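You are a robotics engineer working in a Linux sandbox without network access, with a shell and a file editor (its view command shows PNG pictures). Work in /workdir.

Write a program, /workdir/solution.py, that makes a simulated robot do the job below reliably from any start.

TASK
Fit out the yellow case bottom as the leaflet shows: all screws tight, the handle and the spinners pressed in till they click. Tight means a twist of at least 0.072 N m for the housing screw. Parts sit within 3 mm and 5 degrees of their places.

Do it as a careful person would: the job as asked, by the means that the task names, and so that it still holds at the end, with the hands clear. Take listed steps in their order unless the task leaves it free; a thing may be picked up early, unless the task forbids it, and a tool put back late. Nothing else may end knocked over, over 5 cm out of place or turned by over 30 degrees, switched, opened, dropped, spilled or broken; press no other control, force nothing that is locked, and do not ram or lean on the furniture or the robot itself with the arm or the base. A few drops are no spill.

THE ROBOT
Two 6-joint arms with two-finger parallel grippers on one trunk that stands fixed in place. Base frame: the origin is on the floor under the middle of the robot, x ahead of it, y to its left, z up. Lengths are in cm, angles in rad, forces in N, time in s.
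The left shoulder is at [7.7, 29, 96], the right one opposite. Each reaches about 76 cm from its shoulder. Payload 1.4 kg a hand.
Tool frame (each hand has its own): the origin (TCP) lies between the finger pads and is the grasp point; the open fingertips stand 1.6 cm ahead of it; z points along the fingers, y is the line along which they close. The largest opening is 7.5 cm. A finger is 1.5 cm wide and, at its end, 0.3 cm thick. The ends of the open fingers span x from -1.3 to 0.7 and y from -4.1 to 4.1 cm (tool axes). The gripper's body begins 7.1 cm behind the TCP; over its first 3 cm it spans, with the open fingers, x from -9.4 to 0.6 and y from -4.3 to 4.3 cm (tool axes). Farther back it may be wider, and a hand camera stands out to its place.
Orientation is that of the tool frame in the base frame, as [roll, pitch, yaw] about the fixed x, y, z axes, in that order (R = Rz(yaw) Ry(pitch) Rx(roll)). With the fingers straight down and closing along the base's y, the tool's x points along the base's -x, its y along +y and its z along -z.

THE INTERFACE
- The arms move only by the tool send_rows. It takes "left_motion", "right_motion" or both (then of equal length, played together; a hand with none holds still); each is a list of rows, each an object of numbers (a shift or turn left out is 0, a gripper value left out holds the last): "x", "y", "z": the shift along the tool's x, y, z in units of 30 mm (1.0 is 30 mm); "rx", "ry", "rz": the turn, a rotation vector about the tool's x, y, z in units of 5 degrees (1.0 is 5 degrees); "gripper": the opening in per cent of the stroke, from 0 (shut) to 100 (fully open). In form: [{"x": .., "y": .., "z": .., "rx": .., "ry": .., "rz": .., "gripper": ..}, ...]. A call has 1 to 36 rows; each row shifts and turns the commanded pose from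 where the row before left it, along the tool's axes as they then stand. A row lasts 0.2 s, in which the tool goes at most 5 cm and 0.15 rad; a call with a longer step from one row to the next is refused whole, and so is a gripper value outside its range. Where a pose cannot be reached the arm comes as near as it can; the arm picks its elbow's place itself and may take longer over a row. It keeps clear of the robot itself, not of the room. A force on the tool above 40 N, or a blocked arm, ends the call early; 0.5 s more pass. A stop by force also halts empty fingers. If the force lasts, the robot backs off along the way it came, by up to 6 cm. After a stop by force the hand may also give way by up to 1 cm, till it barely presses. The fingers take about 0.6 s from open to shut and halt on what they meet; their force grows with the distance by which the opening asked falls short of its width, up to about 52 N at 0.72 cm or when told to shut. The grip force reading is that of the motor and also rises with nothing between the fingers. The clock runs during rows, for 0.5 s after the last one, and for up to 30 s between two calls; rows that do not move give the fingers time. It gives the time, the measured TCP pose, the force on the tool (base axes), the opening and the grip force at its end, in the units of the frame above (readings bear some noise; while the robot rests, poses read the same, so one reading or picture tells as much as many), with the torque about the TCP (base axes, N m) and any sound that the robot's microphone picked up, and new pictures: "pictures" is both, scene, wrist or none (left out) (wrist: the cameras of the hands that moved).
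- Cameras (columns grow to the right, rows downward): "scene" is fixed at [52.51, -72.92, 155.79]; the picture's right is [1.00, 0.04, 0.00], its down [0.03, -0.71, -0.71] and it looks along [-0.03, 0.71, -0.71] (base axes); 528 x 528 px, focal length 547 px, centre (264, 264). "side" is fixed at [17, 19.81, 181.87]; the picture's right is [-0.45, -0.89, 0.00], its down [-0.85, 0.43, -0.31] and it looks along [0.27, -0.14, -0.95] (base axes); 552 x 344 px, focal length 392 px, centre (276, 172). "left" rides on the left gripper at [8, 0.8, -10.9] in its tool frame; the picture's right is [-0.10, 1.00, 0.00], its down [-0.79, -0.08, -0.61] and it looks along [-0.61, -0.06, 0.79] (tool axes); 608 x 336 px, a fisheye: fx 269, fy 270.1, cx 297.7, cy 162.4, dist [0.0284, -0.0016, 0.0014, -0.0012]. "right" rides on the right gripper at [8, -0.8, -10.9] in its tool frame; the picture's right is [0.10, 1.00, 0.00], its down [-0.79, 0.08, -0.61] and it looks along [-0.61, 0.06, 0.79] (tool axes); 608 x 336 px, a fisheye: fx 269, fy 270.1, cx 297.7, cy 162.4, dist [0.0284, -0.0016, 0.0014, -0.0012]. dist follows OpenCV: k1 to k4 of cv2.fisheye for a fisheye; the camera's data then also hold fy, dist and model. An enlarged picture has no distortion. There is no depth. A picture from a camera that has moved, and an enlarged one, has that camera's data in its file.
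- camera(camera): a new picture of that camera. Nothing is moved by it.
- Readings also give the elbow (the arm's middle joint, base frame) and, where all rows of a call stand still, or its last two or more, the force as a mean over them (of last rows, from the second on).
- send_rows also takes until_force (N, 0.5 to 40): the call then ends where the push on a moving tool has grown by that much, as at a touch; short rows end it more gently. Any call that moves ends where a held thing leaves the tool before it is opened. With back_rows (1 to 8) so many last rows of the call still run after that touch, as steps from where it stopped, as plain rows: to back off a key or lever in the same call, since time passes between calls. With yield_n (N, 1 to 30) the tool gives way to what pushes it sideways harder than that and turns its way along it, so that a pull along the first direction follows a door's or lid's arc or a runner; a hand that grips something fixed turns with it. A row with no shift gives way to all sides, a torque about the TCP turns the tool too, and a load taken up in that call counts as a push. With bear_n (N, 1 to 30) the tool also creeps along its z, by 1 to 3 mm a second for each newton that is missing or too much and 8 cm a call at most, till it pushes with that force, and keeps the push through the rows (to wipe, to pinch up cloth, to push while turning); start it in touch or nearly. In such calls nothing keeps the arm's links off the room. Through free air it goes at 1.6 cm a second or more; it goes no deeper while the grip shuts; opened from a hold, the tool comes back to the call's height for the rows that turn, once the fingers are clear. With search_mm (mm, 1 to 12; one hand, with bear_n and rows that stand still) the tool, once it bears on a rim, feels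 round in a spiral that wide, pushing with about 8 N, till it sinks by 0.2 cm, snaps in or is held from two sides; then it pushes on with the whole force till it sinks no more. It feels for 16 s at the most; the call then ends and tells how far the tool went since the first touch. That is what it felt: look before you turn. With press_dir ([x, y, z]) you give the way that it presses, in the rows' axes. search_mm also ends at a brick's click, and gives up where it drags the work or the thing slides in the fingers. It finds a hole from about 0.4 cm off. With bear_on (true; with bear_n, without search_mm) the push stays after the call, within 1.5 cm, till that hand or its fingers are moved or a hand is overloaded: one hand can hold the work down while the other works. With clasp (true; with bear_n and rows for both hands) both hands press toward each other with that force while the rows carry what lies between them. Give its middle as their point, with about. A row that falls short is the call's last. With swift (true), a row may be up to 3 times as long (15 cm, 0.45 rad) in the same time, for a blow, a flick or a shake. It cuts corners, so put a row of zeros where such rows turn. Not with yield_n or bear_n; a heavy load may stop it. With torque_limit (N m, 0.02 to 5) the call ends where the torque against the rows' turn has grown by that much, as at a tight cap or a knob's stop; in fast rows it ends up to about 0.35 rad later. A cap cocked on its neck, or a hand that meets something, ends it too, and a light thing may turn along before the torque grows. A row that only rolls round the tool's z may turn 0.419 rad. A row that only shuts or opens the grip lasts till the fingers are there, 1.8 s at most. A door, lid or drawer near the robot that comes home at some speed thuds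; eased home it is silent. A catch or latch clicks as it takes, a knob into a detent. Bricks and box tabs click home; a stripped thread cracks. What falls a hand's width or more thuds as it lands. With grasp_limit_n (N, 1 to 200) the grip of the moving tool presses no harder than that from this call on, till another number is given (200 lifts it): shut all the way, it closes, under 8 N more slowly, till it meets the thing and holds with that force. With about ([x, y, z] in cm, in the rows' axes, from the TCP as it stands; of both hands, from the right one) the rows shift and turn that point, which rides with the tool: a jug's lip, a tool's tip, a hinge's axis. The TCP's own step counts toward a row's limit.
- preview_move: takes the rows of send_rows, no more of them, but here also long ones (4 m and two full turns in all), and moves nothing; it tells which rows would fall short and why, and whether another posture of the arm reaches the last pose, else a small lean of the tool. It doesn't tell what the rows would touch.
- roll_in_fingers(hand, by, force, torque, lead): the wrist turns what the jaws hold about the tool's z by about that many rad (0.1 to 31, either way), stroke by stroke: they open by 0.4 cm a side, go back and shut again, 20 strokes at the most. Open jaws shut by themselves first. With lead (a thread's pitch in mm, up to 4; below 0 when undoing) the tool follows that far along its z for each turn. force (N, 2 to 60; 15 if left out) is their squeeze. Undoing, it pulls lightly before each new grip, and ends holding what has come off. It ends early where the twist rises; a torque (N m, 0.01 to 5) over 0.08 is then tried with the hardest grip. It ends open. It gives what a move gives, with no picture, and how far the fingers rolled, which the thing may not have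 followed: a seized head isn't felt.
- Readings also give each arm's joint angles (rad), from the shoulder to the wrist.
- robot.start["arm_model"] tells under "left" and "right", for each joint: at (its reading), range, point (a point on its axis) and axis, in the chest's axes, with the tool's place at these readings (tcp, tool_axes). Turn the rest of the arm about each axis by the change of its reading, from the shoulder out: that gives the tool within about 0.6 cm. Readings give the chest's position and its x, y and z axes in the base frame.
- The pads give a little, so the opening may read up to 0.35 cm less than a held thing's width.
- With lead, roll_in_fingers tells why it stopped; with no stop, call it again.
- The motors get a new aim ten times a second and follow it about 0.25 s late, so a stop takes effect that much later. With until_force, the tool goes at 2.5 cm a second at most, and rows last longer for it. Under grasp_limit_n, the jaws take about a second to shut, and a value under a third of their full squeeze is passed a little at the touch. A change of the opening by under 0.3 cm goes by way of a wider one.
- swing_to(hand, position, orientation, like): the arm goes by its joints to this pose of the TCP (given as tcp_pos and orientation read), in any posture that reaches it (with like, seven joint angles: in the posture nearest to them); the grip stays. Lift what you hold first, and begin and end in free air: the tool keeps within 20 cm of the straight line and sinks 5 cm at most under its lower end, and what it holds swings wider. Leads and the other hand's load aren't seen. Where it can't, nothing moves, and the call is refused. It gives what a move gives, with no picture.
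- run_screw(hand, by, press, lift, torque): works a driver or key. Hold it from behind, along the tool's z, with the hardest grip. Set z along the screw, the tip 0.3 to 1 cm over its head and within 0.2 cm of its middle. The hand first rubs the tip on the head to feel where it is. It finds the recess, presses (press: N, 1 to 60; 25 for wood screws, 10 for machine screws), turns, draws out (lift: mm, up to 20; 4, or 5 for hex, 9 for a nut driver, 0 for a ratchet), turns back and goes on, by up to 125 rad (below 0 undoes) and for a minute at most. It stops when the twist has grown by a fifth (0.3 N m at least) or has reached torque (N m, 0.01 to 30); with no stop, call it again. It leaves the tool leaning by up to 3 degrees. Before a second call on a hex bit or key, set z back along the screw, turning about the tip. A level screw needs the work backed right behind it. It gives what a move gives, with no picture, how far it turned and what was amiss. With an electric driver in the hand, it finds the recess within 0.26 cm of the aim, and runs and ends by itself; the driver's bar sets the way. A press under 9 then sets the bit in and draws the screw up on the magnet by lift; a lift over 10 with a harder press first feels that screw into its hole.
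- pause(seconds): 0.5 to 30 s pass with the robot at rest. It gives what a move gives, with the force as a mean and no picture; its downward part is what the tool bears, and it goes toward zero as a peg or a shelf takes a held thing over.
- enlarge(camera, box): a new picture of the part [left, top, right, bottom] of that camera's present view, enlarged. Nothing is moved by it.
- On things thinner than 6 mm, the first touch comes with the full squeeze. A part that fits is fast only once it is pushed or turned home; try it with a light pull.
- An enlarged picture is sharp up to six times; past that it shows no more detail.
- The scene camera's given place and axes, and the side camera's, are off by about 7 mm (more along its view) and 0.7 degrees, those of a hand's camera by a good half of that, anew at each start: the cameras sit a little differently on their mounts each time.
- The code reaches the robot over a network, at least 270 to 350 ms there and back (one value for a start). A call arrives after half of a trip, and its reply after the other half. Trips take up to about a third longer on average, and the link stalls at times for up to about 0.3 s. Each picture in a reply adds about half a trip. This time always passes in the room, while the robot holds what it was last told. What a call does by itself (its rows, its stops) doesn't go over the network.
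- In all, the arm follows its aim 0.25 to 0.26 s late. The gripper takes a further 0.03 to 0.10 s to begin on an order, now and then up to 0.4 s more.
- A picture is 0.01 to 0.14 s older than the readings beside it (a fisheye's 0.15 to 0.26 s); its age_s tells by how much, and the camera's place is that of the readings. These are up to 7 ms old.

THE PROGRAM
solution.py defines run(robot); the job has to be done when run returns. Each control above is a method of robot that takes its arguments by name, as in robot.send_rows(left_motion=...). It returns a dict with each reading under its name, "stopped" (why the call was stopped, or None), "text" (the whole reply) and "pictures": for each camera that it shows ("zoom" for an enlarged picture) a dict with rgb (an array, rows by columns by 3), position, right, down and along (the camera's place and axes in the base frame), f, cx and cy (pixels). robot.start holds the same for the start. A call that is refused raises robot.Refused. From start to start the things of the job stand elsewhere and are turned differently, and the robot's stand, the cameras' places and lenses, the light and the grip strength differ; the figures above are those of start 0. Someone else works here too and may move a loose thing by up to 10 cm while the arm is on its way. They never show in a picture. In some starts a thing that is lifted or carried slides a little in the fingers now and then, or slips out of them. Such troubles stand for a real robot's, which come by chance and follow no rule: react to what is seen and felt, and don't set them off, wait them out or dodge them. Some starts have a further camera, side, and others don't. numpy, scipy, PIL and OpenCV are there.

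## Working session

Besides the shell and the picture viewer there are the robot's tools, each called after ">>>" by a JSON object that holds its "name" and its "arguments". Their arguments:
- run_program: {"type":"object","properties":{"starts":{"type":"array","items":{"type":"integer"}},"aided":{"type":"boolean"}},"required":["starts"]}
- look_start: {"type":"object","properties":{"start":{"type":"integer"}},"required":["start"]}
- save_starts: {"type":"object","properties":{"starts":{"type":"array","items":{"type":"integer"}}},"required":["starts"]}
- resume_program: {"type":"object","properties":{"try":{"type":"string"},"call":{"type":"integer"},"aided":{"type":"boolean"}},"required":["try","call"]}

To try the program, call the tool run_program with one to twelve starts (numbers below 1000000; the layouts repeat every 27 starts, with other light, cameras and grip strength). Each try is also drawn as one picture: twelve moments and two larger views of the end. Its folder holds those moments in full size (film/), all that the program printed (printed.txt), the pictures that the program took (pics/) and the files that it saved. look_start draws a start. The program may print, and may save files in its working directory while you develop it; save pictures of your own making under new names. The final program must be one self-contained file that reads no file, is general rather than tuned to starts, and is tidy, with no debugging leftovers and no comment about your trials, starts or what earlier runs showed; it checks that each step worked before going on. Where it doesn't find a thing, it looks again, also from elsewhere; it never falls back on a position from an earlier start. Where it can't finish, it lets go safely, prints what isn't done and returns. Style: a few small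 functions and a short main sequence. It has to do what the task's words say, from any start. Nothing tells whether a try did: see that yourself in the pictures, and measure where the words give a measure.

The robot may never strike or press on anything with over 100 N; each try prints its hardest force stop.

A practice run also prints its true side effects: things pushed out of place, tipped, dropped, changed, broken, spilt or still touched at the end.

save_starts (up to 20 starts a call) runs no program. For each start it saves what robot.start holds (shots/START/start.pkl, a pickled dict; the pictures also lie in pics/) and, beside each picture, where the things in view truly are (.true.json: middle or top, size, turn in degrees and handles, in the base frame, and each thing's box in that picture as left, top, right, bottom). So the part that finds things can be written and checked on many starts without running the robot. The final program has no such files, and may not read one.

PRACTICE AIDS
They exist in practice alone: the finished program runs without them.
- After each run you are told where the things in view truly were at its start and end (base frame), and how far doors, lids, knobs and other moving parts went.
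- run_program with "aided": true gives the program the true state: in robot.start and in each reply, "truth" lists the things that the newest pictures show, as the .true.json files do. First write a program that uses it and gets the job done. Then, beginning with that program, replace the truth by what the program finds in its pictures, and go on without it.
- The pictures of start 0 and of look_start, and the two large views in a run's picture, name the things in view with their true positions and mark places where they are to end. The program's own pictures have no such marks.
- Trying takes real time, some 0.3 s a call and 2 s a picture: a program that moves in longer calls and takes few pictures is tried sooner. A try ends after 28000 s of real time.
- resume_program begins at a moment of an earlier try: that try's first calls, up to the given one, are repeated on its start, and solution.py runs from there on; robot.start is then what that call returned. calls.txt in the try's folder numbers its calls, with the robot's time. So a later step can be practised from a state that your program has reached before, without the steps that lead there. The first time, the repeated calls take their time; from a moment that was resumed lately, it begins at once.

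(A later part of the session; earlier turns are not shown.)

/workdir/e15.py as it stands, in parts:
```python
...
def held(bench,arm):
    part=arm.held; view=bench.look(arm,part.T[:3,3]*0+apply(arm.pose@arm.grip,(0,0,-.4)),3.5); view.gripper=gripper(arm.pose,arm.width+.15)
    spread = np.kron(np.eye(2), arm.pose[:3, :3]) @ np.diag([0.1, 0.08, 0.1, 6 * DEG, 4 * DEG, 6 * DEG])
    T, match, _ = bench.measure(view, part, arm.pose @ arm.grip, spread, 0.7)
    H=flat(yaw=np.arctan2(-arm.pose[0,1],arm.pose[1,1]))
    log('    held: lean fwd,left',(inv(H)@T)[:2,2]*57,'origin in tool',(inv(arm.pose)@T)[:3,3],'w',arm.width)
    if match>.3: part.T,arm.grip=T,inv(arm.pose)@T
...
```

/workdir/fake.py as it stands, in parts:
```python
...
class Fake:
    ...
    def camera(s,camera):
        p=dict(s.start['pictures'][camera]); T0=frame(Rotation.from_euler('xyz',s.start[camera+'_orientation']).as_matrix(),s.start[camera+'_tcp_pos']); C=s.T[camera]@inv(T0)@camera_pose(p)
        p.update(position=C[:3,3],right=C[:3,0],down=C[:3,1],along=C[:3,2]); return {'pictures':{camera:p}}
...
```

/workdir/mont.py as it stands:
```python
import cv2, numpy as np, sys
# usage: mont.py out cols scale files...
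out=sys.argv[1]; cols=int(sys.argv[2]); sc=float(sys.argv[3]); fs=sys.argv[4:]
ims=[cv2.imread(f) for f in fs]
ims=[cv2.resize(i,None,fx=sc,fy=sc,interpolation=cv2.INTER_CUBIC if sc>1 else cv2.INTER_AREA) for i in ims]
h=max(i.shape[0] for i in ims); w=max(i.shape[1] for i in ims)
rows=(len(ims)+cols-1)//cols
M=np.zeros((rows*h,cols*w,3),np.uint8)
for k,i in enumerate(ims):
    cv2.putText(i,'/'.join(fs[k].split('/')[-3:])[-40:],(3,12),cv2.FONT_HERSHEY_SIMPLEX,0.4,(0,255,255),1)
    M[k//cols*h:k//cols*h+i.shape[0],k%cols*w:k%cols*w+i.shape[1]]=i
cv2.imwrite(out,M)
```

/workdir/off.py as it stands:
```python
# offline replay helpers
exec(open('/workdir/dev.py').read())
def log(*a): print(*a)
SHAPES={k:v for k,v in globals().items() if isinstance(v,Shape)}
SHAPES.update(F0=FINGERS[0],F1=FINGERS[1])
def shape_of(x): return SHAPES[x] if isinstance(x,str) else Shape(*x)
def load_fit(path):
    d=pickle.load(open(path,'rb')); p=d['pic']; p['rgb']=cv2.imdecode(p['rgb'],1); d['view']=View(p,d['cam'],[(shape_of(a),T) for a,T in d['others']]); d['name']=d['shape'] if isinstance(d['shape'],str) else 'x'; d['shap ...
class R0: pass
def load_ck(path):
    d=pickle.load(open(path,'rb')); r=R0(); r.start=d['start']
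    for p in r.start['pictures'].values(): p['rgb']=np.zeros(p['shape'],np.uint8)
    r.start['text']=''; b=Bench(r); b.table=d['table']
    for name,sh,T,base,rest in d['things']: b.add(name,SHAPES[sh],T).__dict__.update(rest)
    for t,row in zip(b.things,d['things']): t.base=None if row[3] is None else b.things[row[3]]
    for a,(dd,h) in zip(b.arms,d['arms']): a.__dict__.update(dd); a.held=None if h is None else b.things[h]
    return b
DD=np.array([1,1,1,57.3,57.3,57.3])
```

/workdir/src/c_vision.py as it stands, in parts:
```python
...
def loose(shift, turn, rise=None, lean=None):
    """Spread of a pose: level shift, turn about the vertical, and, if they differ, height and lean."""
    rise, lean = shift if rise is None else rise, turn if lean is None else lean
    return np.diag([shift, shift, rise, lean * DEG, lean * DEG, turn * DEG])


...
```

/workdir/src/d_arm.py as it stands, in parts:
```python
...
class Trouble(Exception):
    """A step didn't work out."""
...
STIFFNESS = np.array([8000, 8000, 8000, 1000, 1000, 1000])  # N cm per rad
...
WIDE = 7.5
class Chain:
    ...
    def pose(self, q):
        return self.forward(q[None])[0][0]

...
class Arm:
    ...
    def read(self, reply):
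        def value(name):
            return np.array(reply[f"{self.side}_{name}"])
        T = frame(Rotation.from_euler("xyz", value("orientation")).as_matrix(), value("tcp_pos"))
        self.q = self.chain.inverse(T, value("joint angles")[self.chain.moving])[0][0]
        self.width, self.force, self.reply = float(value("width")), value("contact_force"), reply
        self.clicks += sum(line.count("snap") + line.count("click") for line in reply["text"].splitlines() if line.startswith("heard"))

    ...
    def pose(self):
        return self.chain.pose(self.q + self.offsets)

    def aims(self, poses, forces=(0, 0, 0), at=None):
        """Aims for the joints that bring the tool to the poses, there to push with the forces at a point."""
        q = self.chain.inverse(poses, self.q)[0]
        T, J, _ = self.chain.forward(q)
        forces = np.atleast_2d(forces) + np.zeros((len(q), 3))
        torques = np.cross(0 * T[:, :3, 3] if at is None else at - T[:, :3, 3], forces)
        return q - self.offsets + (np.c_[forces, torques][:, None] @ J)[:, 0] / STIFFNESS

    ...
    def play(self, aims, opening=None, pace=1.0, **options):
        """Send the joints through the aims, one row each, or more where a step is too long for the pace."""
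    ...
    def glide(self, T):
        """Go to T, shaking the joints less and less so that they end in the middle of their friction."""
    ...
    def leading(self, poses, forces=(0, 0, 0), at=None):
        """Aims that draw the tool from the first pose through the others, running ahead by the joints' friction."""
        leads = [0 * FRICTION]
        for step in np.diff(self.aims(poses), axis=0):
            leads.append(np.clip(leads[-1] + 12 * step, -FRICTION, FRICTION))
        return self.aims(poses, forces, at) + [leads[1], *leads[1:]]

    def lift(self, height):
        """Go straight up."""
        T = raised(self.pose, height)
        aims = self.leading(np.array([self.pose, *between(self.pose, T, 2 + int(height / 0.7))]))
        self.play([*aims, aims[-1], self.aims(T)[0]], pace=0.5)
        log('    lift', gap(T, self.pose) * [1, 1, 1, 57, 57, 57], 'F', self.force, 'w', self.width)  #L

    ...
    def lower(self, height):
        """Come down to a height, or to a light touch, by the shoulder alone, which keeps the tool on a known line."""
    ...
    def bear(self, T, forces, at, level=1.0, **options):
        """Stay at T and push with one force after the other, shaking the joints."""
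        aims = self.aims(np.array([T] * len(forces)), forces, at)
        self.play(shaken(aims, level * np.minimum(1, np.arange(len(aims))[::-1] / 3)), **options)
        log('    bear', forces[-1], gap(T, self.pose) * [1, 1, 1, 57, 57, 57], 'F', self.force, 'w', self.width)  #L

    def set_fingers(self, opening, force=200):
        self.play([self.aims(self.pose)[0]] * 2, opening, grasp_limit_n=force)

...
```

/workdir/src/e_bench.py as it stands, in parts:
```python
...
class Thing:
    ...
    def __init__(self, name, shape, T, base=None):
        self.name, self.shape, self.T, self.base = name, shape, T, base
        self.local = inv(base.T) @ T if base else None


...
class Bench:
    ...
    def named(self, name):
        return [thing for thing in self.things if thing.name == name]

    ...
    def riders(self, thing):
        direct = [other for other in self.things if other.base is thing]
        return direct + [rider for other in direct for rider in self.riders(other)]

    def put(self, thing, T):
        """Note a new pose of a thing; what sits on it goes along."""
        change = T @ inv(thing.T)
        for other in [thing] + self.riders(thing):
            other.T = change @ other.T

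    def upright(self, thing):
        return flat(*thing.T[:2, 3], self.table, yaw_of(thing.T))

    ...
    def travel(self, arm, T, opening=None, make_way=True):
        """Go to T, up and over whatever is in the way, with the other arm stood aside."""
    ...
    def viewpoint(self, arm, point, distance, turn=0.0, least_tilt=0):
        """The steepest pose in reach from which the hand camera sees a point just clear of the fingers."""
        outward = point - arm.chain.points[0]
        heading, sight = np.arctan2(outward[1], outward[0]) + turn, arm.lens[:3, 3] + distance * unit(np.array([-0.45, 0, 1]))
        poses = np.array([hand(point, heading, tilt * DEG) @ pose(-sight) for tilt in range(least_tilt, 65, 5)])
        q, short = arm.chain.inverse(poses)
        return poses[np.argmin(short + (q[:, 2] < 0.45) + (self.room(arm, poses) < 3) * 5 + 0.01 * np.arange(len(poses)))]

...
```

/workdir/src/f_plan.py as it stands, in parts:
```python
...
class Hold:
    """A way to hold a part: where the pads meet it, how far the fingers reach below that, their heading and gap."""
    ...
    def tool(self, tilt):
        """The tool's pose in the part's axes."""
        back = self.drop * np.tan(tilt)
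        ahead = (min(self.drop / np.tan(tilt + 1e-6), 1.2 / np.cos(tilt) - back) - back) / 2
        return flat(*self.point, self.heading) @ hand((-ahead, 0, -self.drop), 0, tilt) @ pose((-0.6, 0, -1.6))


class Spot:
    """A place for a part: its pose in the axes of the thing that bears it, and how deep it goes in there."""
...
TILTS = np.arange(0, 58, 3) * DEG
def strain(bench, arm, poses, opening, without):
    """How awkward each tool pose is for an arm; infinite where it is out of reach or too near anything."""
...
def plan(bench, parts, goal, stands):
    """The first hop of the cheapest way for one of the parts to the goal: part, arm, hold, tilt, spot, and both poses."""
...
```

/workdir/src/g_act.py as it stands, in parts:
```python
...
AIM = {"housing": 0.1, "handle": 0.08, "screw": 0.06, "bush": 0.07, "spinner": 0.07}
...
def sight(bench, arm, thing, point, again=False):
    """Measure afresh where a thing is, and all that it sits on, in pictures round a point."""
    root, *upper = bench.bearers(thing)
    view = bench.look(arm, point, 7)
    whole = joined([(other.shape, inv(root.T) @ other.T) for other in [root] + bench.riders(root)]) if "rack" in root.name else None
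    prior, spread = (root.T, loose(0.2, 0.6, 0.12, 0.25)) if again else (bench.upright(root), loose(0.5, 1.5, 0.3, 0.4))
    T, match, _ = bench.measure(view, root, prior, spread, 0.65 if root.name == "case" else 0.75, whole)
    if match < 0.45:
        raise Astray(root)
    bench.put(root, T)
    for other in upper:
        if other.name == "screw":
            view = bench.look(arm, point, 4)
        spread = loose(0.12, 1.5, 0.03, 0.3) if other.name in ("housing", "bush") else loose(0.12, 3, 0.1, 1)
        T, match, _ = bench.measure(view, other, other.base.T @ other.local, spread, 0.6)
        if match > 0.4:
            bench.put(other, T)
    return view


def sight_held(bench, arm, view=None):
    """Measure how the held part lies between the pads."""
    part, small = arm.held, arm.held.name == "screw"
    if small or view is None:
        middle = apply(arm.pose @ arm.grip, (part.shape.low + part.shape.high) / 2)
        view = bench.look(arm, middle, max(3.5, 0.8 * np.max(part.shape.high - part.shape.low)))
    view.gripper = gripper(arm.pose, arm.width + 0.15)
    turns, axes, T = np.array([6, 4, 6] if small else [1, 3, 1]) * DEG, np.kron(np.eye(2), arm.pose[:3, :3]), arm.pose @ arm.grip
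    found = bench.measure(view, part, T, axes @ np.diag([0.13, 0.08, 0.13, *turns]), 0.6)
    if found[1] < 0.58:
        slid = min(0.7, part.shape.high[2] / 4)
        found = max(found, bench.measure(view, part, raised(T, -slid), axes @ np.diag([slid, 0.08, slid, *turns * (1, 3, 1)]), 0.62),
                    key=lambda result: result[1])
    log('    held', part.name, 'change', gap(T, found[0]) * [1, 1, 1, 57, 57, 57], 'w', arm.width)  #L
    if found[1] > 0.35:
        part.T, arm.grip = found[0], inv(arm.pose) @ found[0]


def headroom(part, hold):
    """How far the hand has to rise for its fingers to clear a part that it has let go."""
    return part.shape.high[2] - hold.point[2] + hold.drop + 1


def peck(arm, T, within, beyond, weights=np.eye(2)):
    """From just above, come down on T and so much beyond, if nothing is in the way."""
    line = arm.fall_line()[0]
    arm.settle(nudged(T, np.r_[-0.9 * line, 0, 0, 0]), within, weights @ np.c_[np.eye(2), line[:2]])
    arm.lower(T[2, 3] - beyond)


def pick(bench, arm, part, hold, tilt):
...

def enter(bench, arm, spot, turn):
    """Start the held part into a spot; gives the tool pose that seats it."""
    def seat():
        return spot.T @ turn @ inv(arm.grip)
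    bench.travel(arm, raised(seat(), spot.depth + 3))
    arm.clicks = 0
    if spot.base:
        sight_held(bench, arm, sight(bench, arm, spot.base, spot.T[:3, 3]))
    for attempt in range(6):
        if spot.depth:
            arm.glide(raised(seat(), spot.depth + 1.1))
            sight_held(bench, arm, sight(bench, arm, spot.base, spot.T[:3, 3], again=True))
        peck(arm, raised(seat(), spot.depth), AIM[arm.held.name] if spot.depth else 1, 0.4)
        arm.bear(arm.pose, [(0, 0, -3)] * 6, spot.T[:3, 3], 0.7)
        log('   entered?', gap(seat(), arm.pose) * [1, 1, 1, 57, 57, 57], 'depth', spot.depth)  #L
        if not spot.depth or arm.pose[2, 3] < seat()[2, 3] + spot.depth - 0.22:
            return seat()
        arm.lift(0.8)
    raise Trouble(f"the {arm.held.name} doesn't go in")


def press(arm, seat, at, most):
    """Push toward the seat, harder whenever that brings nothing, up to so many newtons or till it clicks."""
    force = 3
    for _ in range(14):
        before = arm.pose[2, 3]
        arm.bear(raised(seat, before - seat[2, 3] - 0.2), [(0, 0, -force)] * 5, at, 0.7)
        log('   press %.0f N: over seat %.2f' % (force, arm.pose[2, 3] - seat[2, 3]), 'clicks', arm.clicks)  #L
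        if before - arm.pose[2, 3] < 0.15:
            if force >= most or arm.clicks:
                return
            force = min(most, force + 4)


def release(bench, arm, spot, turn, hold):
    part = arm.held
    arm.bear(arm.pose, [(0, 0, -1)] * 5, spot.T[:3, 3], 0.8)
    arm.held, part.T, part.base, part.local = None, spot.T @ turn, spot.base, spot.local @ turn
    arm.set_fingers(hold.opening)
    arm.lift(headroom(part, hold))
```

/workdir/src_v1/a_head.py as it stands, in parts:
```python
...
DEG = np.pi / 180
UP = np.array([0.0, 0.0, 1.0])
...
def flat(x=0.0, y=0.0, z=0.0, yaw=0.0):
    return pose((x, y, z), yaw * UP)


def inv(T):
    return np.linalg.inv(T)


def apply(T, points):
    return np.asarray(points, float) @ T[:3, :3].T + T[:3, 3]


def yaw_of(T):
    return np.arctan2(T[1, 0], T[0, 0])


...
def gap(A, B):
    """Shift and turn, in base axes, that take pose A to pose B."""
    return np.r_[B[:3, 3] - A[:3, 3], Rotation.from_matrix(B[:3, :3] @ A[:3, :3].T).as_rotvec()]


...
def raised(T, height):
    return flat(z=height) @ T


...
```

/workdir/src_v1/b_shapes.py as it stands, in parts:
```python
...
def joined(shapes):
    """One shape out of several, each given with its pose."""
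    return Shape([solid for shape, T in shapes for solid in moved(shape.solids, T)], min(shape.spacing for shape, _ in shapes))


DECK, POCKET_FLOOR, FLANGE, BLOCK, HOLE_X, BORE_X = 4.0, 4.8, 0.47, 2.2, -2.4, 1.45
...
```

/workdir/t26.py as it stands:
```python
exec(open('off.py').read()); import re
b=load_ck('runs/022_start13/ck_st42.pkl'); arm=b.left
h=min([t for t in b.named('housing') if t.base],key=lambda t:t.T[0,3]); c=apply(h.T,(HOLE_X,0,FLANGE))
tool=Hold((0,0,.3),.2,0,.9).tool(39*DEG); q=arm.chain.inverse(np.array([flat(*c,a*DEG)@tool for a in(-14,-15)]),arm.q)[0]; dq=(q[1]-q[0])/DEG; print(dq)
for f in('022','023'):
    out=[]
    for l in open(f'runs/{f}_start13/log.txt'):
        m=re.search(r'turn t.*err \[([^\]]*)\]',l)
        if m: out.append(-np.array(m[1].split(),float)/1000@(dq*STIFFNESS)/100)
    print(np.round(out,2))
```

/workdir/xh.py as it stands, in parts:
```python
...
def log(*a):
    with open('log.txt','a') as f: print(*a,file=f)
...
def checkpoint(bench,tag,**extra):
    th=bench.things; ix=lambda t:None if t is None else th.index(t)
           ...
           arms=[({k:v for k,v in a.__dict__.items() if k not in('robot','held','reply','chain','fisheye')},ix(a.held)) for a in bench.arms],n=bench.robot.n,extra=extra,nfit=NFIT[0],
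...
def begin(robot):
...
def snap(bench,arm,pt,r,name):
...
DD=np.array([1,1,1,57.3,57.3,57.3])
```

```bash
cd /workdir && grep -v "fit0\|fit1\|fit2" runs/023_start13/log.txt | cut -c1-260 | head -90; python3 t26.py
```

```text
  0 force 30 limit 0.04 closed 0.76 32.5 hole in tool [0.58 0.12 1.81] M [-0.02, -0.02, 0.01]
   STOPPED 864.0 stopped in row 14 (left hand): the torque grew by the amount asked; the commanded pose is now the measured one
   turned [ -0.19   0.59   0.13  -0.56   0.23 -40.09] F [-0.8  0.8  0. ] M [0.03, -0.07, -0.01] 0.76
   TRUTH case bottom [57.6, -0.1, 76.6] -94.0 0 [74.0, 79.2]
   TRUTH housing screw [52.1, 9.8, 78.9] -139.0 0 [78.1, 79.7]
    back t869 ahead,left,up [-0.08 -0.24  0.16] rot [-0.33 -0.48  0.01] err [ 5. -0. -3. -2.  7.  5.] lead [ 7. 24. 12. -9.  8.  7.] F [-1.1  1.3  3. ] M [-0.01, 0.03, -0.03] w 1.35
  1 force 30 limit 0.06 closed 0.79 26.3 hole in tool [0.66 0.13 1.77] M [0.0, 0.06, 0.02]
    turn t876 ahead,left,up [-0.05  0.16  0.15] rot [-0.2  -0.21  1.06] err [-1. -7.  6. -2.  9. 15.] lead [ -7. -24.  12.  -9.  -8.  -7.] F [ 1.8 -1.8 -1.3] M [-0.02, -0.03, 0.04] w 0.75
   TRUTH case bottom [57.6, -0.1, 76.6] -94.0 0 [74.0, 79.2]
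   TRUTH housing screw [52.1, 9.7, 78.9] -138.0 0 [78.1, 79.7]
    back t881 ahead,left,up [-0.11 -0.12  0.15] rot [-0.07 -0.31  0.27] err [ 5.  1. -8.  9.  7. 10.] lead [ 7. 24. 12. -9.  8.  7.] F [-2.   1.4  2.9] M [-0.05, 0.02, -0.06] w 1.34
  screw gap -0.07 [-0.05 -0.03] hole in tool [0.46 0.02 1.83]
  2 force 30 limit 0.08 closed 0.79 27.5 hole in tool [0.57 0.03 1.86] M [0.02, 0.05, -0.03]
    turn t891 ahead,left,up [-0.17  0.04  0.15] rot [-0.33  0.3   0.66] err [-1. -7.  2. 11.  2. 13.] lead [ -7. -24.  12.  -9.  -8.  -7.] F [-0.5 -1.3  1.7] M [-0.04, -0.06, 0.07] w 0.75
   TRUTH case bottom [57.6, -0.1, 76.6] -94.0 0 [74.0, 79.2]
   TRUTH housing screw [52.1, 9.7, 78.9] -138.0 0 [78.1, 79.7]
    back t896 ahead,left,up [-0.05 -0.02  0.11] rot [-0.1  -0.42  0.07] err [ 3. -4.  4. -3.  7.  3.] lead [ 7. 24. 12. -9.  8.  7.] F [-2.2  1.2  3.6] M [0.01, 0.01, -0.03] w 1.4
  3 force 30 limit 0.08 closed 0.78 29.3 hole in tool [0.64 0.04 1.76] M [-0.06, -0.01, -0.05]
    turn t904 ahead,left,up [-0.1   0.06  0.11] rot [-0.07 -0.1   0.82] err [ 1. -6.  6. -0.  9. 13.] lead [ -7. -24.  12.  -9.  -8.  -7.] F [-1.3 -0.3  2.3] M [0.02, 0.01, 0.05] w 0.74
   TRUTH case bottom [57.7, -0.1, 76.6] -94.0 0 [74.0, 79.2]
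   TRUTH housing screw [52.2, 9.7, 78.9] -138.0 0 [78.1, 79.7]
    back t909 ahead,left,up [-0.14 -0.09  0.13] rot [-0.24 -0.42  0.08] err [ 5. -4.  5. -3.  7.  6.] lead [ 7. 24. 12. -9.  8.  7.] F [-2.1  1.9  1.7] M [-0.03, 0.02, -0.04] w 1.37
  4 force 40 limit 0.11 closed 0.8 39.3 hole in tool [0.58 0.09 1.81] M [-0.06, 0.05, -0.02]
    turn t914 ahead,left,up [0.2  0.07 0.13] rot [-0.11 -1.13  1.52] err [  3.  -4.  11. -26.  20.  22.] lead [ -7. -24.  12.  -9.  -8.  -7.] F [ 1.9 -2.1  0.5] M [-0.02, -0.02, 0.14] w 0.76
   TRUTH case bottom [57.6, -0.1, 76.6] -94.0 0 [74.0, 79.2]
   TRUTH housing screw [52.2, 9.7, 78.9] -154.0 0 [78.1, 79.7]
    back t919 ahead,left,up [-0.11 -0.16  0.12] rot [-0.15 -0.42  0.32] err [ 6.  2. -7.  7.  9. 11.] lead [ 7. 24. 12. -9.  8.  7.] F [-1.4  1.9  2.3] M [0.01, -0.02, 0.01] w 1.37
  screw gap -0.06 [-0.04 -0.03] hole in tool [0.57 0.12 1.75]
  5 force 40 limit 0.11 closed 0.8 39.0 hole in tool [0.63 0.07 1.77] M [0.02, 0.03, -0.03]
    turn t928 ahead,left,up [-0.1   0.08  0.12] rot [-0.29 -0.11  1.38] err [ 1. -7.  6. -0. 12. 23.] lead [ -7. -24.  12.  -9.  -8.  -7.] F [-0.2 -1.5  0.9] M [0.01, 0.01, 0.14] w 0.73
   TRUTH case bottom [57.7, -0.2, 76.6] -94.0 0 [74.0, 79.2]
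   TRUTH housing screw [52.2, 9.7, 78.9] -158.0 0 [78.1, 79.7]
    back t934 ahead,left,up [-0.13 -0.05  0.14] rot [-0.15 -0.42  0.03] err [ 5. -5.  5. -2.  7.  5.] lead [ 7. 24. 12. -9.  8.  7.] F [-0.8  0.8  3. ] M [0.01, 0.04, -0.03] w 1.46
  6 force 52 limit 0.15 closed 0.74 50.6 hole in tool [0.61 0.08 1.83] M [-0.02, -0.02, -0.02]
    turn t939 ahead,left,up [0.02 0.05 0.2 ] rot [-0.42 -0.58  1.9 ] err [ 2. -7.  8. -9. 18. 31.] lead [ -7. -24.  12.  -9.  -8.  -7.] F [ 0.9 -0.9 -1.3] M [0.05, -0.12, 0.3] w 0.72
   TRUTH case bottom [57.7, -0.2, 76.6] -94.0 0 [74.0, 79.2]
   TRUTH housing screw [52.2, 9.7, 78.9] -158.0 0 [78.1, 79.7]
    back t944 ahead,left,up [-0.11 -0.11  0.12] rot [-0.15 -0.48  0.2 ] err [ 5. -1. -1.  2.  9.  8.] lead [ 7. 24. 12. -9.  8.  7.] F [-1.7  2.   2.3] M [0.02, 0.03, -0.01] w 1.43
  7 force 25 limit 0.00 closed 0.72 40.4 hole in tool [0.6  0.03 1.81] M [-0.03, 0.09, 0.0]
   STOPPED 949.0 stopped in row 9 (left hand): the held thing left the tool; the commanded pose is now the measured one
   turned [ -0.31   0.77   0.53  -0.01  -0.28 -54.17] F [-0.8 -0.3 -0.1] M [0.01, -0.03, -0.03] 0.0
   TRUTH case bottom [57.9, -0.1, 76.6] -95.0 0 [74.0, 79.2]
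   TRUTH housing screw [52.4, 9.8, 78.9] -158.0 0 [78.1, 79.7]
    back t954 ahead,left,up [-0.02 -0.24  0.13] rot [-0.5  -0.71 -0.07] err [  5.  -3.   4. -13.   9.   1.] lead [ 7. 24. 12. -9.  8.  7.] F [-0.7  1.7  2. ] M [0.01, 0.01, 0.0] w 1.39
  screw gap -0.08 [-0.04 -0.03] hole in tool [0.41 0.14 1.88]
  8 force 25 limit 0.00 closed 0.77 40.1 hole in tool [0.47 0.05 1.87] M [-0.07, -0.03, 0.01]
   STOPPED 961.2 stopped in row 9 (left hand): the held thing left the tool; the commanded pose is now the measured one
   turned [ -0.09   0.8    0.69   0.05  -0.5  -54.58] F [-0.3 -1.   0.2] M [0.03, -0.01, 0.0] 0.02
   TRUTH case bottom [58.0, -0.1, 76.6] -95.0 0 [74.0, 79.2]
   TRUTH housing screw [52.6, 9.8, 78.9] -161.0 0 [78.1, 79.7]
    back t967 ahead,left,up [-0.12 -0.09  0.11] rot [-0.31 -0.42 -0.27] err [  5.  -7.  12. -13.   5.  -2.] lead [ 7. 24. 12. -9.  8.  7.] F [-0.5 -0.1  2.8] M [-0.01, 0.04, -0.04] w 1.38
  9 force 35 limit 0.00 closed 0.77 34.1 hole in tool [0.58 0.1  1.77] M [0.0, 0.0, 0.01]
   STOPPED 971.0 stopped in row 9 (left hand): the held thing left the tool; the commanded pose is now the measured one
   turned [ -0.1    0.71   0.61  -0.02  -0.64 -54.61] F [ 0.3 -0.4  0.5] M [0.02, -0.02, 0.03] 0.02
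   TRUTH case bottom [58.2, -0.2, 76.6] -95.0 0 [74.0, 79.2]
   TRUTH housing screw [52.9, 9.7, 78.9] -161.0 0 [78.1, 79.7]
    back t976 ahead,left,up [-0.07 -0.16  0.12] rot [-0.14 -0.47 -0.19] err [ 5. -2.  1. -5.  7. -1.] lead [ 7. 24. 12. -9.  8.  7.] F [-1.   0.9  2.8] M [-0.02, 0.05, -0.02] w 1.41
  10 force 35 limit 0.00 closed 0.76 34.2 hole in tool [0.67 0.28 1.71] M [0.02, 0.05, 0.05]
   STOPPED 981.0 stopped in row 9 (left hand): the held thing left the tool; the commanded pose is now the measured one
   turned [ -0.05   0.58   0.75   0.38  -0.73 -54.71] F [-0.1  0.1 -0.2] M [0.02, 0.02, 0.0] 0.0
   TRUTH case bottom [58.6, -0.3, 76.6] -95.0 0 [74.0, 79.2]
   TRUTH housing screw [53.2, 9.7, 78.9] -162.0 0 [78.1, 79.7]
    back t986 ahead,left,up [-0.06 -0.3   0.13] rot [-0.45 -0.19 -0.48] err [  3.  -2.   0. -11.  -1.  -7.] lead [ 7. 24. 12. -9.  8.  7.] F [0.  0.9 1.2] M [-0.02, 0.04, 0.01] w 1.4
  screw gap -0.07 [-0.04 -0.03] hole in tool [ 0.13 -0.27  2.12]
  11 force 52 limit 0.00 closed 0.0 39.5 hole in tool [0.09 0.05 2.35] M [0.0, 0.05, -0.02]
    turn t993 ahead,left,up [-0.2   0.07  0.01] rot [0.06 0.11 0.05] err [-1. -6.  9. -1.  1. -0.] lead [ -7. -24.  12.  -9.  -8.  -7.] F [ 0.7 -2.   0.2] M [0.0, 0.02, 0.05] w 0.0
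   TRUTH case bottom [58.7, 0.1, 76.6] -96.0 0 [74.0, 79.2]
   TRUTH housing screw [53.4, 10.0, 78.9] -162.0 0 [78.1, 79.7]
    back t999 ahead,left,up [-0.19 -0.06  0.14] rot [-0.13 -0.41 -0.35] err [  6.  -8.  12. -10.   6.  -2.] lead [ 7. 24. 12. -9.  8.  7.] F [-1.  -0.1  1.6] M [0.02, 0.02, -0.06] w 1.39
  12 force 52 limit 0.00 closed 0.64 51.1 hole in tool [ 0.52 -0.13  1.87] M [0.05, 0.03, 0.1]
   STOPPED 1001.7 stopped in row 4 (left hand): the held thing left the tool; the commanded pose is now the measured one
   turned [ 0.19 -0.12  1.01 -0.89 -1.43 -9.9 ] F [-2.2  0.4  0.1] M [0.01, 0.01, 0.01] 0.02
   TRUTH case bottom [58.7, 0.1, 76.6] -96.0 0 [74.0, 79.2]
   TRUTH housing screw [53.5, 10.0, 78.9] -161.0 0 [78.1, 79.7]
    back t1007 ahead,left,up [-0.1  -0.43  0.43] rot [-0.18 -0.93  0.12] err [ 10.   5. -22.  14.  17.   9.] lead [ 7. 24. 12. -9.  8.  7.] F [-1.3 -0.1  3.4] M [0.04, 0.07, 0.0] w 1.37
  13 force 52 limit 0.00 closed 0.0 38.8 hole in tool [0.54 0.33 1.85] M [0.01, 0.08, -0.03]
    turn t1011 ahead,left,up [ 0.06 -0.07  0.08] rot [ 0.18 -0.26  0.52] err [ 4. -1. -1. -2. 12.  8.] lead [ -7. -24.  12.  -9.  -8.  -7.] F [-0.4 -1.   1.8] M [0.01, 0.03, 0.01] w 0.0
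   TRUTH case bottom [58.7, 0.1, 76.6] -95.0 0 [74.0, 79.2]
   TRUTH housing screw [53.5, 10.0, 78.9] -161.0 0 [78.1, 79.7]
    back t1016 ahead,left,up [ 0.35 -0.5   0.33] rot [-0.92 -1.68  0.37] err [  4.   3.  -8. -17.  24.   5.] lead [ 7. 24. 12. -9.  8.  7.] F [0.1 0.4 3. ] M [0.02, 0.04, -0.05] w 1.41
  screw gap -0.07 [-0.03 -0.03] hole in tool [0.66 0.93 1.93]
  14 force 52 limit 0.00 closed 0.01 39.4 hole in tool [0.53 0.72 2.08] M [0.04, 0.0, -0.01]
    turn t1023 ahead,left,up [ 0.   -0.17 -0.  ] rot [-0.12  0.09  0.26] err [ 4.  1. -3.  4.  4.  8.] lead [ -7. -24.  12.  -9.  -8.  -7.] F [ 2.1 -2.1 -0.3] M [-0.04, 0.0, 0.04] w 0.01
   TRUTH case bottom [58.7, 0.3, 76.6] -96.0 0 [74.0, 79.2]
   TRUTH housing screw [53.5, 10.3, 78.9] -160.0 0 [78.1, 79.7]
    back t1028 ahead,left,up [-0.02 -1.14  0.2 ] rot [-2.08 -0.8   0.1 ] err [  9.   9. -18. -23.   3.  12.] lead [ 7. 24. 12. -9.  8.  7.] F [0.9 0.  2.3] M [-0.02, 0.05, -0.01] w 1.38
[-0.177 -0.042  0.096 -0.143 -0.735 -0.924]
[ 0.07  0.13  0.01 -0.09 -0.14  0.04  0.06  0.02 -0.07  0.   -0.   -0.07  0.06 -0.01  0.02  0.1   0.1   0.04 -0.02  0.03  0.09  0.02  0.12  0.1   0.11  0.05  0.07  0.22 -0.06 -0.02  0.    0.1   0.11
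  0.03  0.12  0.25  0.09  0.01  0.25  0.28  0.12  0.11  0.11  0.06  0.26  0.08]
[ 0.12  0.1   0.13  0.26  0.25  0.35 -0.1   0.22  0.19]
```

```bash
cd /workdir && python3 - <<'E'
s=open('src/g_act.py').read()
old=s[s.index('def enter(bench'):]
new='''def enter(bench, arm, spot, turn):
    """Start the held part into a spot; gives the tool pose that seats it."""
    def seat():
        return spot.T @ turn @ inv(arm.grip)

    def entered():
        log('   entered?', gap(seat(), arm.pose) * [1, 1, 1, 57, 57, 57], 'depth', spot.depth)  #L
        return not spot.depth or arm.pose[2, 3] < seat()[2, 3] + spot.depth - 0.22
    bench.travel(arm, raised(seat(), spot.depth + 3))
    arm.clicks = 0
    sight_held(bench, arm, sight(bench, arm, spot.base, spot.T[:3, 3]) if spot.base else None)
    for _ in range(6):
        if spot.depth:
            arm.glide(raised(seat(), spot.depth + 1.1))
            sight_held(bench, arm, sight(bench, arm, spot.base, spot.T[:3, 3], again=True))
        peck(arm, raised(seat(), spot.depth), AIM[arm.held.name] if spot.depth else 0.3, 0.4)
        if not entered():
            arm.bear(arm.pose, [(0, 0, -2.5)] * 6, spot.T[:3, 3], 0.7)
        if entered():
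            return seat()
        arm.lift(0.8)
    raise Trouble(f"the {arm.held.name} doesn't go in")


def press(arm, seat, at, most):
    """Push toward the seat, harder whenever that brings nothing, up to so many newtons or till it clicks."""
    force = 3
    for _ in range(14):
        before = arm.pose[2, 3]
        arm.bear(raised(seat, before - seat[2, 3] - 0.2), [(0, 0, -force)] * 5, at, 0.7)
        log('   press %.0f N: over seat %.2f' % (force, arm.pose[2, 3] - seat[2, 3]), 'clicks', arm.clicks)  #L
        if before - arm.pose[2, 3] < 0.15:
            if force >= most or arm.clicks:
                break
            force = min(most, force + 4)
    arm.bear(arm.pose, [(0, 0, -1)] * 5, at, 0.8)


def release(arm, spot, turn, hold):
    part, T = arm.held, spot.T @ turn
    if not spot.depth:
        off = inv(T) @ arm.pose @ arm.grip
        T = T @ flat(*off[:2, 3], 0, yaw_of(off))
    arm.held, part.T, part.base, part.local = None, T, spot.base, inv(spot.base.T) @ T if spot.base else None
    arm.set_fingers(hold.opening)
    arm.lift(headroom(part, hold))
'''
s=s.replace(old,new)
s=s.replace('''        spread = loose(0.12, 1.5, 0.03, 0.3) if other.name in ("housing", "bush") else loose(0.12, 3, 0.1, 1)
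''','''        spread = (loose(0.12, 1.5, 0.03, 0.3) if other.name in ("housing", "bush", "handle") else
                  loose(0.04, 1, 0.2, 0.3) if other.base.name == "housing" else loose(0.12, 3, 0.1, 1))
''')
s=s.replace("        if match > 0.4:\n            bench.put(other, T)","        if match > 0.3:\n            bench.put(other, T)")
s=s.replace('''    if found[1] < 0.58:''','''    if found[1] < (0.4 if part.name in ("screw", "bush") else 0.55):''')
s=s.replace("    if found[1] > 0.35:","    if found[1] > 0.3:")
open('src/g_act.py','w').write(s)

s=open('src/e_bench.py').read()
s=s.replace("        self.local = inv(base.T) @ T if base else None\n","        self.local, self.fitted = inv(base.T) @ T if base else None, False\n")
open('src/e_bench.py','w').write(s)
s=open('src/d_arm.py').read()
s=s.replace('''        self.play([self.aims(self.pose)[0]] * 2, opening, grasp_limit_n=force)''','''        self.play([self.aims(self.pose)[0]] * 2, opening, grasp_limit_n=force)''')
open('src/d_arm.py','w').write(s)
E
cat > src/h_screw.py <<'E'


# ---------------------------------------------------------------- turning a screw home

PINCH = Hold((0, 0, 0.3), 0.2, 0, 0.9)
PITCH, FIRM_TWIST = 0.08, 0.14


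def longest_stroke(bench, screw):
    """The arm, the tool pose at heading 0 and the headings that give the longest stroke round a screw."""
    headings, hole, strokes = np.arange(150, -151, -5) * DEG, apply(screw.base.T, (HOLE_X, 0, FLANGE)), []
    poses = np.array([flat(*hole, heading) @ PINCH.tool(tilt) for tilt in TILTS for heading in headings])
    for arm in bench.arms:
        costs = strain(bench, arm, poses, PINCH.opening, [screw]).reshape(len(TILTS), -1)
        for tilt, row in zip(TILTS, costs):
            for first, end in np.flatnonzero(np.diff(np.r_[0, row < np.inf, 0])).reshape(-1, 2):
                strokes.append((min(end - first, 25) - 2 * row[first:end].mean(), arm, PINCH.tool(tilt), headings[first:end][:25]))
    if not strokes:
        raise Trouble("a screw is out of reach")
    return max(strokes, key=lambda stroke: stroke[0])[1:]


def turn_screw(arm, axis, angle, force, slowly):
    """Pinch the head and turn it clockwise, pushing with a force. Gives the twist (N m) that the joints bear at the end."""
    start, steps = arm.pose, 1 + int(angle / (0.06 if slowly else 0.11))
    axis = axis - start[:3, 1] * ((axis - start[:3, 3]) @ start[:3, 1])
    poses = np.array([flat(*axis, -a) @ flat(*-axis) @ start for a in np.linspace(0, angle, steps + 1)])
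    arm.play([arm.aim, *arm.leading(poses, force, axis)], 0, grasp_limit_n=40 if slowly else 20)
    before, last = arm.aims(poses[-2:])
    log('    turn t%.0f' % CLOCK[0], gap(poses[-1], arm.pose) * DD, 'lag', ((last - arm.q) * 1000).round(), 'dq', (last - before) * steps / angle, 'F', arm.force, 'M', arm.reply[arm.side + '_ft_torque'], 'w', arm.width, 'q2 %.2f' % arm.q[2])  #L
    return ((last - arm.q) * STIFFNESS / 100) @ (last - before) * steps / angle


def tighten(bench, screw):
    """Run a screw down by strokes of the fingers, and go on with a hard pinch till the twist stays high."""
    housing, (arm, tool, headings) = screw.base, longest_stroke(bench, screw)
    angle, home, twists, bias, placed = headings[0] - headings[-1], housing.T[:3, 3], [], np.zeros(3), False
    log('tighten', arm.side, 'tilt', np.arccos(-tool[2, 2]) / DEG, headings[[0, -1]] / DEG)  #L

    def hole():
        return apply(housing.T, (HOLE_X, 0, FLANGE))

    def at(heading, height):
        return flat(*hole() + (height + max(0, rise - 0.4)) * UP, heading) @ tool

    def look(again):
        sight(bench, arm, screw, hole(), again)
        screw.local = flat(HOLE_X, 0, (inv(housing.T) @ screw.T)[2, 3])
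        log('  screw gap %.2f' % (screw.local[2, 3] - FLANGE), 'hole in tool', apply(inv(arm.pose), hole()), 'creep', housing.T[:3, 3] - home)  #L
        return screw.local[2, 3] - FLANGE
    rise = screw.local[2, 3] - FLANGE
    for stroke in range(int(12 * 2 * np.pi / angle)):
        if not placed:
            bench.travel(arm, at(headings[0], 2.5), 1.4)
            rise = look(False)
            peck(arm, at(headings[0], 0), 0.1, 0.2)
        elif stroke % 3 == 0:
            rise = look(True)
        homing = np.clip(1.5 * (home - housing.T[:3, 3]), -2, 2) * (1, 1, 0)
        try:
            twist = turn_screw(arm, hole(), angle, homing - (8 if rise < 0.03 else 5) * UP, rise < 0.03)
            placed = arm.width > 0.6
        except Trouble:
            placed = False
        if placed and rise < 0.03:
            twists.append(twist)
        log('  stroke', stroke, 'rise %.2f' % rise, 'twist %.2f' % twist, placed)  #L
        if not placed or len(twists) >= 3 and min(twists[-2:]) > FIRM_TWIST < np.mean(twists[-3:]):
            arm.set_fingers(1.4)
            arm.lift(2.5)
            if placed:
                return
        else:
            poses = [at(heading, 0.3) for heading in np.linspace(headings[-1], headings[0], 2 + int(angle / 0.11))]
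            poses = flat(*bias) @ np.array(poses + [at(headings[0], 0), at(headings[0], -0.2)])
            arm.play([arm.aim, *arm.leading(np.array([arm.pose, *poses]))], 1.4)
            miss = gap(arm.pose, at(headings[0], 0))[:3]
            bias = np.clip(bias + 0.4 * miss * (1, 1, 0), -0.4, 0.4)
            log('    back t%.0f' % CLOCK[0], 'miss', miss, 'bias', bias, 'F', arm.force, 'q2 %.2f' % arm.q[2])  #L
            if np.linalg.norm(miss) > 0.4:
                arm.lift(1)
                placed = False
    raise Trouble("a screw doesn't get tight")
E
cat > src/i_job.py <<'E'


# ---------------------------------------------------------------- the job

PRESS = {"housing": 6, "screw": 6, "handle": 19, "bush": 3, "spinner": 19}


def stands(bench, name):
    """Free places where a part can be set down on its way, to be taken anew or by the other arm."""
    case, turns = bench.named("case")[0], np.arange(0, 360, 30) * DEG
    if name == "screw":
        return [Spot(housing, flat(HOLE_X, 0, 1.14), FLANGE) for housing in bench.named("housing") if not bench.riders(housing)]
    if name == "spinner":
        return [Spot(bush, flat(z=0.7, yaw=yaw), 1.5) for bush in bench.named("bush") for yaw in turns
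                if not any(spinner.fitted for spinner in bench.riders(bush))]
    if name == "bush":
        return [Spot(case, flat(x, -6, DECK + 1.2)) for x in (-3, 3)]
    return [Spot(case, flat(0, -5.5, DECK, yaw)) for yaw in (turns if name == "housing" else [0])]


def push_home(arm, bush, tilt):
    """Push a bush the last bit into its housing with the fingertips."""
    bush.local = flat(BORE_X, 0, BLOCK)
    T, bush.T = bush.T @ flat(z=0.1) @ Hold((0, 0, 0), 0, 0, 1).tool(tilt), bush.base.T @ bush.local
    arm.set_fingers(1.6)
    peck(arm, T, 0.2, 0.6)
    press(arm, T, bush.T[:3, 3], 11)
    arm.lift(2)


def hop(bench, name, goal):
    """Take a part one grasp nearer to the goal; gives the part once it is there."""
    parts = [part for part in bench.named(name) if not part.fitted]
    part, arm, hold, tilt, spot, turn = plan(bench, parts, goal, stands(bench, name))
    checkpoint(bench, f'{name}{bench.robot.n}')  #L
    pick(bench, arm, part, hold, tilt)
    seat = enter(bench, arm, spot, turn)
    if spot is goal:
        press(arm, seat, spot.T[:3, 3], PRESS[name])
        log('  SEATED', name, 'over seat %.2f' % (arm.pose[2, 3] - seat[2, 3]), 'clicks', arm.clicks)  #L
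    elif spot.depth:
        arm.lower(seat[2, 3] + 0.25)
        log('  STAGED', name, 'over seat %.2f' % (arm.pose[2, 3] - seat[2, 3]), 'clicks', arm.clicks)  #L
    release(arm, spot, turn, hold)
    snap(bench, arm, spot.T[:3, 3], 7, f'put{bench.robot.n}_{name}'); truth_of(bench, part)  #L
    if spot is goal:
        if name == "bush":
            push_home(arm, part, tilt)
        part.fitted = True
        return part


def find_again(bench, thing):
    """Look round for a thing that has been moved or has fallen."""
    last = thing.T[:3, 3]
    arm = bench.left if last[1] > 0 else bench.right
    shape = joined([(other.shape, inv(thing.T) @ other.T) for other in [thing] + bench.riders(thing)])
    for offset in ((0, 0), (-8, 8), (8, 8), (-8, -8), (8, -8)):
        middle = np.r_[last[:2] + offset, bench.table]
        bench.travel(arm, bench.viewpoint(arm, middle, 32), None if arm.held else WIDE)
        view = bench.look(arm)
        snap(bench, arm, middle, 16, f'lost{bench.robot.n}')  #L
        for T in spot(bench, view, shape, middle, 16, 1, [thing] + bench.riders(thing)):
            thing.base = None
            bench.put(thing, T)
            bench.put(thing, bench.upright(thing))
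            return
    raise Trouble(f"the {thing.name} is not to be found")


def install(bench, name, goal):
    for _ in range(8):
        try:
            part = hop(bench, name, goal)
            if part:
                return part
        except Trouble as trouble:
            log('TROUBLE', trouble); checkpoint(bench, f'trouble{bench.robot.n}')  #L
            lost = trouble.thing if isinstance(trouble, Astray) else None
            for arm in bench.arms:
                if arm.held and arm.width < 0.4:
                    arm.held.T = arm.pose @ arm.grip
                    lost, arm.held = arm.held, None
                elif arm.held:
                    raise
            if lost:
                find_again(bench, lost)
    raise Trouble(f"a {name} could not be fitted")
E
cat > e19.py <<'E'
def truth_of(bench,part,wide=False):
    r=bench.robot.camera(camera='scene'); key={'handle':'handle','case':'case'}.get(part.name,part.name)
    for o in r.get('truth',[]):
        d=np.linalg.norm(np.array(o['centre'][:2])-part.T[:2,3])
        if 'case' in o['name'] or (o['name'].endswith(key) and (wide or d<5)): log('   TRUTH',o['name'],o['centre'],o['yaw'],o['tilt'],o['foot_top_z'])
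def run(robot):
    bench=begin(robot); case=bench.named('case')[0]
    for t in bench.things: t.fitted=False
    hf,hn=sorted([t for t in bench.named('housing') if t.base],key=lambda t:-t.T[0,3])
    B=[[b for b in bench.named('bush') if b.base is h][0] for h in(hf,hn)]
    for b in bench.named('bush'):
        if b not in B: b.name='rack bush'
    for b in B:
        install(bench,'spinner',Spot(b,flat(z=.4),1.8))
E
./mk.sh e19.py runs/029_start13/ck_plan237.pkl
```

```text
resume at call 237
```

>>> {"name": "resume_program", "arguments": {"try": "029_start13", "call": 237, "aided": true}}

```text
start 13: the program crashed; ended at 542 s after 13 calls; force stops 0; side effects: cb spinner1 is still touched; picture: runs/032_start13/film.png
truly, at the start (base frame, cm): case bottom middle [55.7, 1.4, 76.6], turned -92.0 degrees; swivel bush middle [46.6, -19.5, 75.2], turned -88.0 degrees; swivel bush middle [46.7, -23.5, 75.2], turned -88.0 degrees; wheel housing middle [54.9, 27.5, 75.1], turned -84.0 degrees; wheel housing middle [49.3, 38.5, 75.1], turned 126.0 degrees; swivel bush middle [46.8, -27.5, 75.2], turned -88.0 degrees; wheel housing middle [67.1, 28.6, 75.1], turned -89.0 degrees; swivel bush middle [46.9, -31.5, 75.2], turned -88.0 degrees; wheel housing middle [68.3, 37.8, 75.1], turned 92.0 degrees; housing screw middle [38.4, -20.9, 75.2], turned -97.0 degrees; twin spinner middle [56.6, -21.9, 78.3], turned -112.0 degrees; housing screw middle [37.9, -24.9, 75.2], turned -97.0 degrees; twin spinner middle [53.3, -30.3, 78.3], turned -112.0 degrees; housing screw middle [37.5, -28.8, 75.2], turned -97.0 degrees; twin spinner middle [65.0, -25.3, 78.3], turned -112.0 degrees; housing screw middle [37.0, -32.8, 75.2], turned -97.0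 degrees
truly, at the end (base frame, cm): case bottom middle [55.6, 1.6, 76.6], turned -92.0 degrees; swivel bush middle [62.2, 14.6, 80.6], turned -20.0 degrees; swivel bush middle [49.7, 15.1, 81.3], turned -22.0 degrees; wheel housing middle [54.9, 27.5, 75.1], turned -84.0 degrees; wheel housing middle [62.2, 13.2, 79.9], turned 88.0 degrees; swivel bush middle [46.9, -27.6, 75.2], turned -89.0 degrees; wheel housing middle [67.1, 28.6, 75.1], turned -89.0 degrees; swivel bush middle [46.9, -31.6, 75.2], turned -89.0 degrees; wheel housing middle [49.8, 13.6, 79.9], turned 88.0 degrees; housing screw middle [38.4, -20.9, 75.2], turned -97.0 degrees; twin spinner middle [56.6, -21.9, 78.3], turned -112.0 degrees; housing screw middle [37.9, -24.9, 75.2], turned -97.0 degrees; twin spinner middle [48.5, 14.4, 88.1], turned -151.0 degrees; housing screw middle [37.5, -28.8, 75.2], turned -97.0 degrees; twin spinner middle [65.0, -25.3, 78.3], turned -112.0 degrees; housing screw middle [37.0, -32.8, 75.2], turned -97.0 degrees
Traceback (most recent call last):
  File "solution.py", line 1377, in run
    install(bench,'spinner',Spot(b,flat(z=.4),1.8))
    ~~~~~~~^^^^^^^^^^^^^^^^^^^^^^^^^^^^^^^^^^^^^^^^
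  File "solution.py", line 1269, in install
    part = hop(bench, name, goal)
  File "solution.py", line 1232, in hop
    seat = enter(bench, arm, spot, turn)
  File "solution.py", line 1077, in enter
    sight_held(bench, arm, sight(bench, arm, spot.base, spot.T[:3, 3]) if spot.base else None)
                           ~~~~~^^^^^^^^^^^^^^^^^^^^^^^^^^^^^^^^^^^^^^
  File "solution.py", line 1003, in sight
    raise Astray(root)
<run_path>.Astray: the case isn't where it was
```

```bash
cd /workdir && cut -c1-220 runs/032_start13/log.txt; ls runs/032_start13; python3 mont.py pics/m.png 3 0.6 runs/032_start13/fit*.jpg
```

```text
plan spinner [ 55.05 -28.08  76.07] -> [50.24 16.49 81.98] stand right tilt 42.0 headings 69.96232054091499 29.96836610955802 cost 6.60
CHECKPOINT spinner237 call 237 t 0.0
   MOVED since reading 0.11 0.248
   fit073 x t=507 m=0.63 d [ 0.22  0.07 -0.24 -0.88 -0.36 -0.15] sd [0.01 0.02 0.01] 2.3s
   fit074 SPINNER t=507 m=0.53 d [-0.02 -0.01 -0.02 -0.49  0.21  0.14] sd [0.02 0.03 0.02] 1.4s
    glide [-0.01 -0.03 -0.4  -0.02  0.35 -0.11] q2 1.34 F [0.5 0.5 0.7]
   fit075 x t=516 m=0.71 d [-0.06  0.16  0.03 -0.07 -0.03  0.09] sd [0.01 0.01 0.01] 2.4s
   fit076 SPINNER t=516 m=0.60 d [-0.01  0.   -0.03 -0.19  0.16  0.12] sd [0.02 0.03 0.02] 0.2s
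    glide [-0.   -0.04 -0.06  0.03  0.23  0.04] q2 1.36 F [-0.5 -0.3 -0.3]
    lower: left 0.84 -> 0.43 F [-2.6  1.   0.3]
    lower: left 0.43 -> -0.13 F [-1.5  0.4  0.8]
   at part [-0.21 -0.03 -0.13  0.25  1.72  0.08]
   closed 4.18 [-0.12 -0.11 -0.09  0.17  1.53  0.11] 50.2
    lift [-0.15  0.09 -0.24 -0.07  0.44  0.11] F [-1.5  0.1 -0.6] w 4.18
   MOVED since reading 0.12 0.223
   fit077 SPINNER t=532 m=0.60 d [-0.02 -0.17 -0.03  1.22 -0.85 -0.02] sd [0.01 0.02 0.01] 1.5s
    held spinner change [-0.02 -0.17 -0.03  1.21 -0.85 -0.02] w 4.18
   MOVED since reading 0.13 0.246
   fit078 CASE t=541 m=0.18 d [ 0.4  -0.04  0.2   0.08 -0.   -0.85] sd [0.25 0.28 0.16] 1.0s
TROUBLE the case isn't where it was
CHECKPOINT trouble250 call 250 t 541.2
calls.txt
ck_spinner237.pkl
ck_trouble250.pkl
film
film.png
fit073.jpg
fit073.pkl
fit074.jpg
fit074.pkl
fit075.jpg
fit075.pkl
fit076.jpg
fit076.pkl
fit077.jpg
fit077.pkl
fit078.jpg
fit078.pkl
log.txt
pics
printed.txt
solution.py
```

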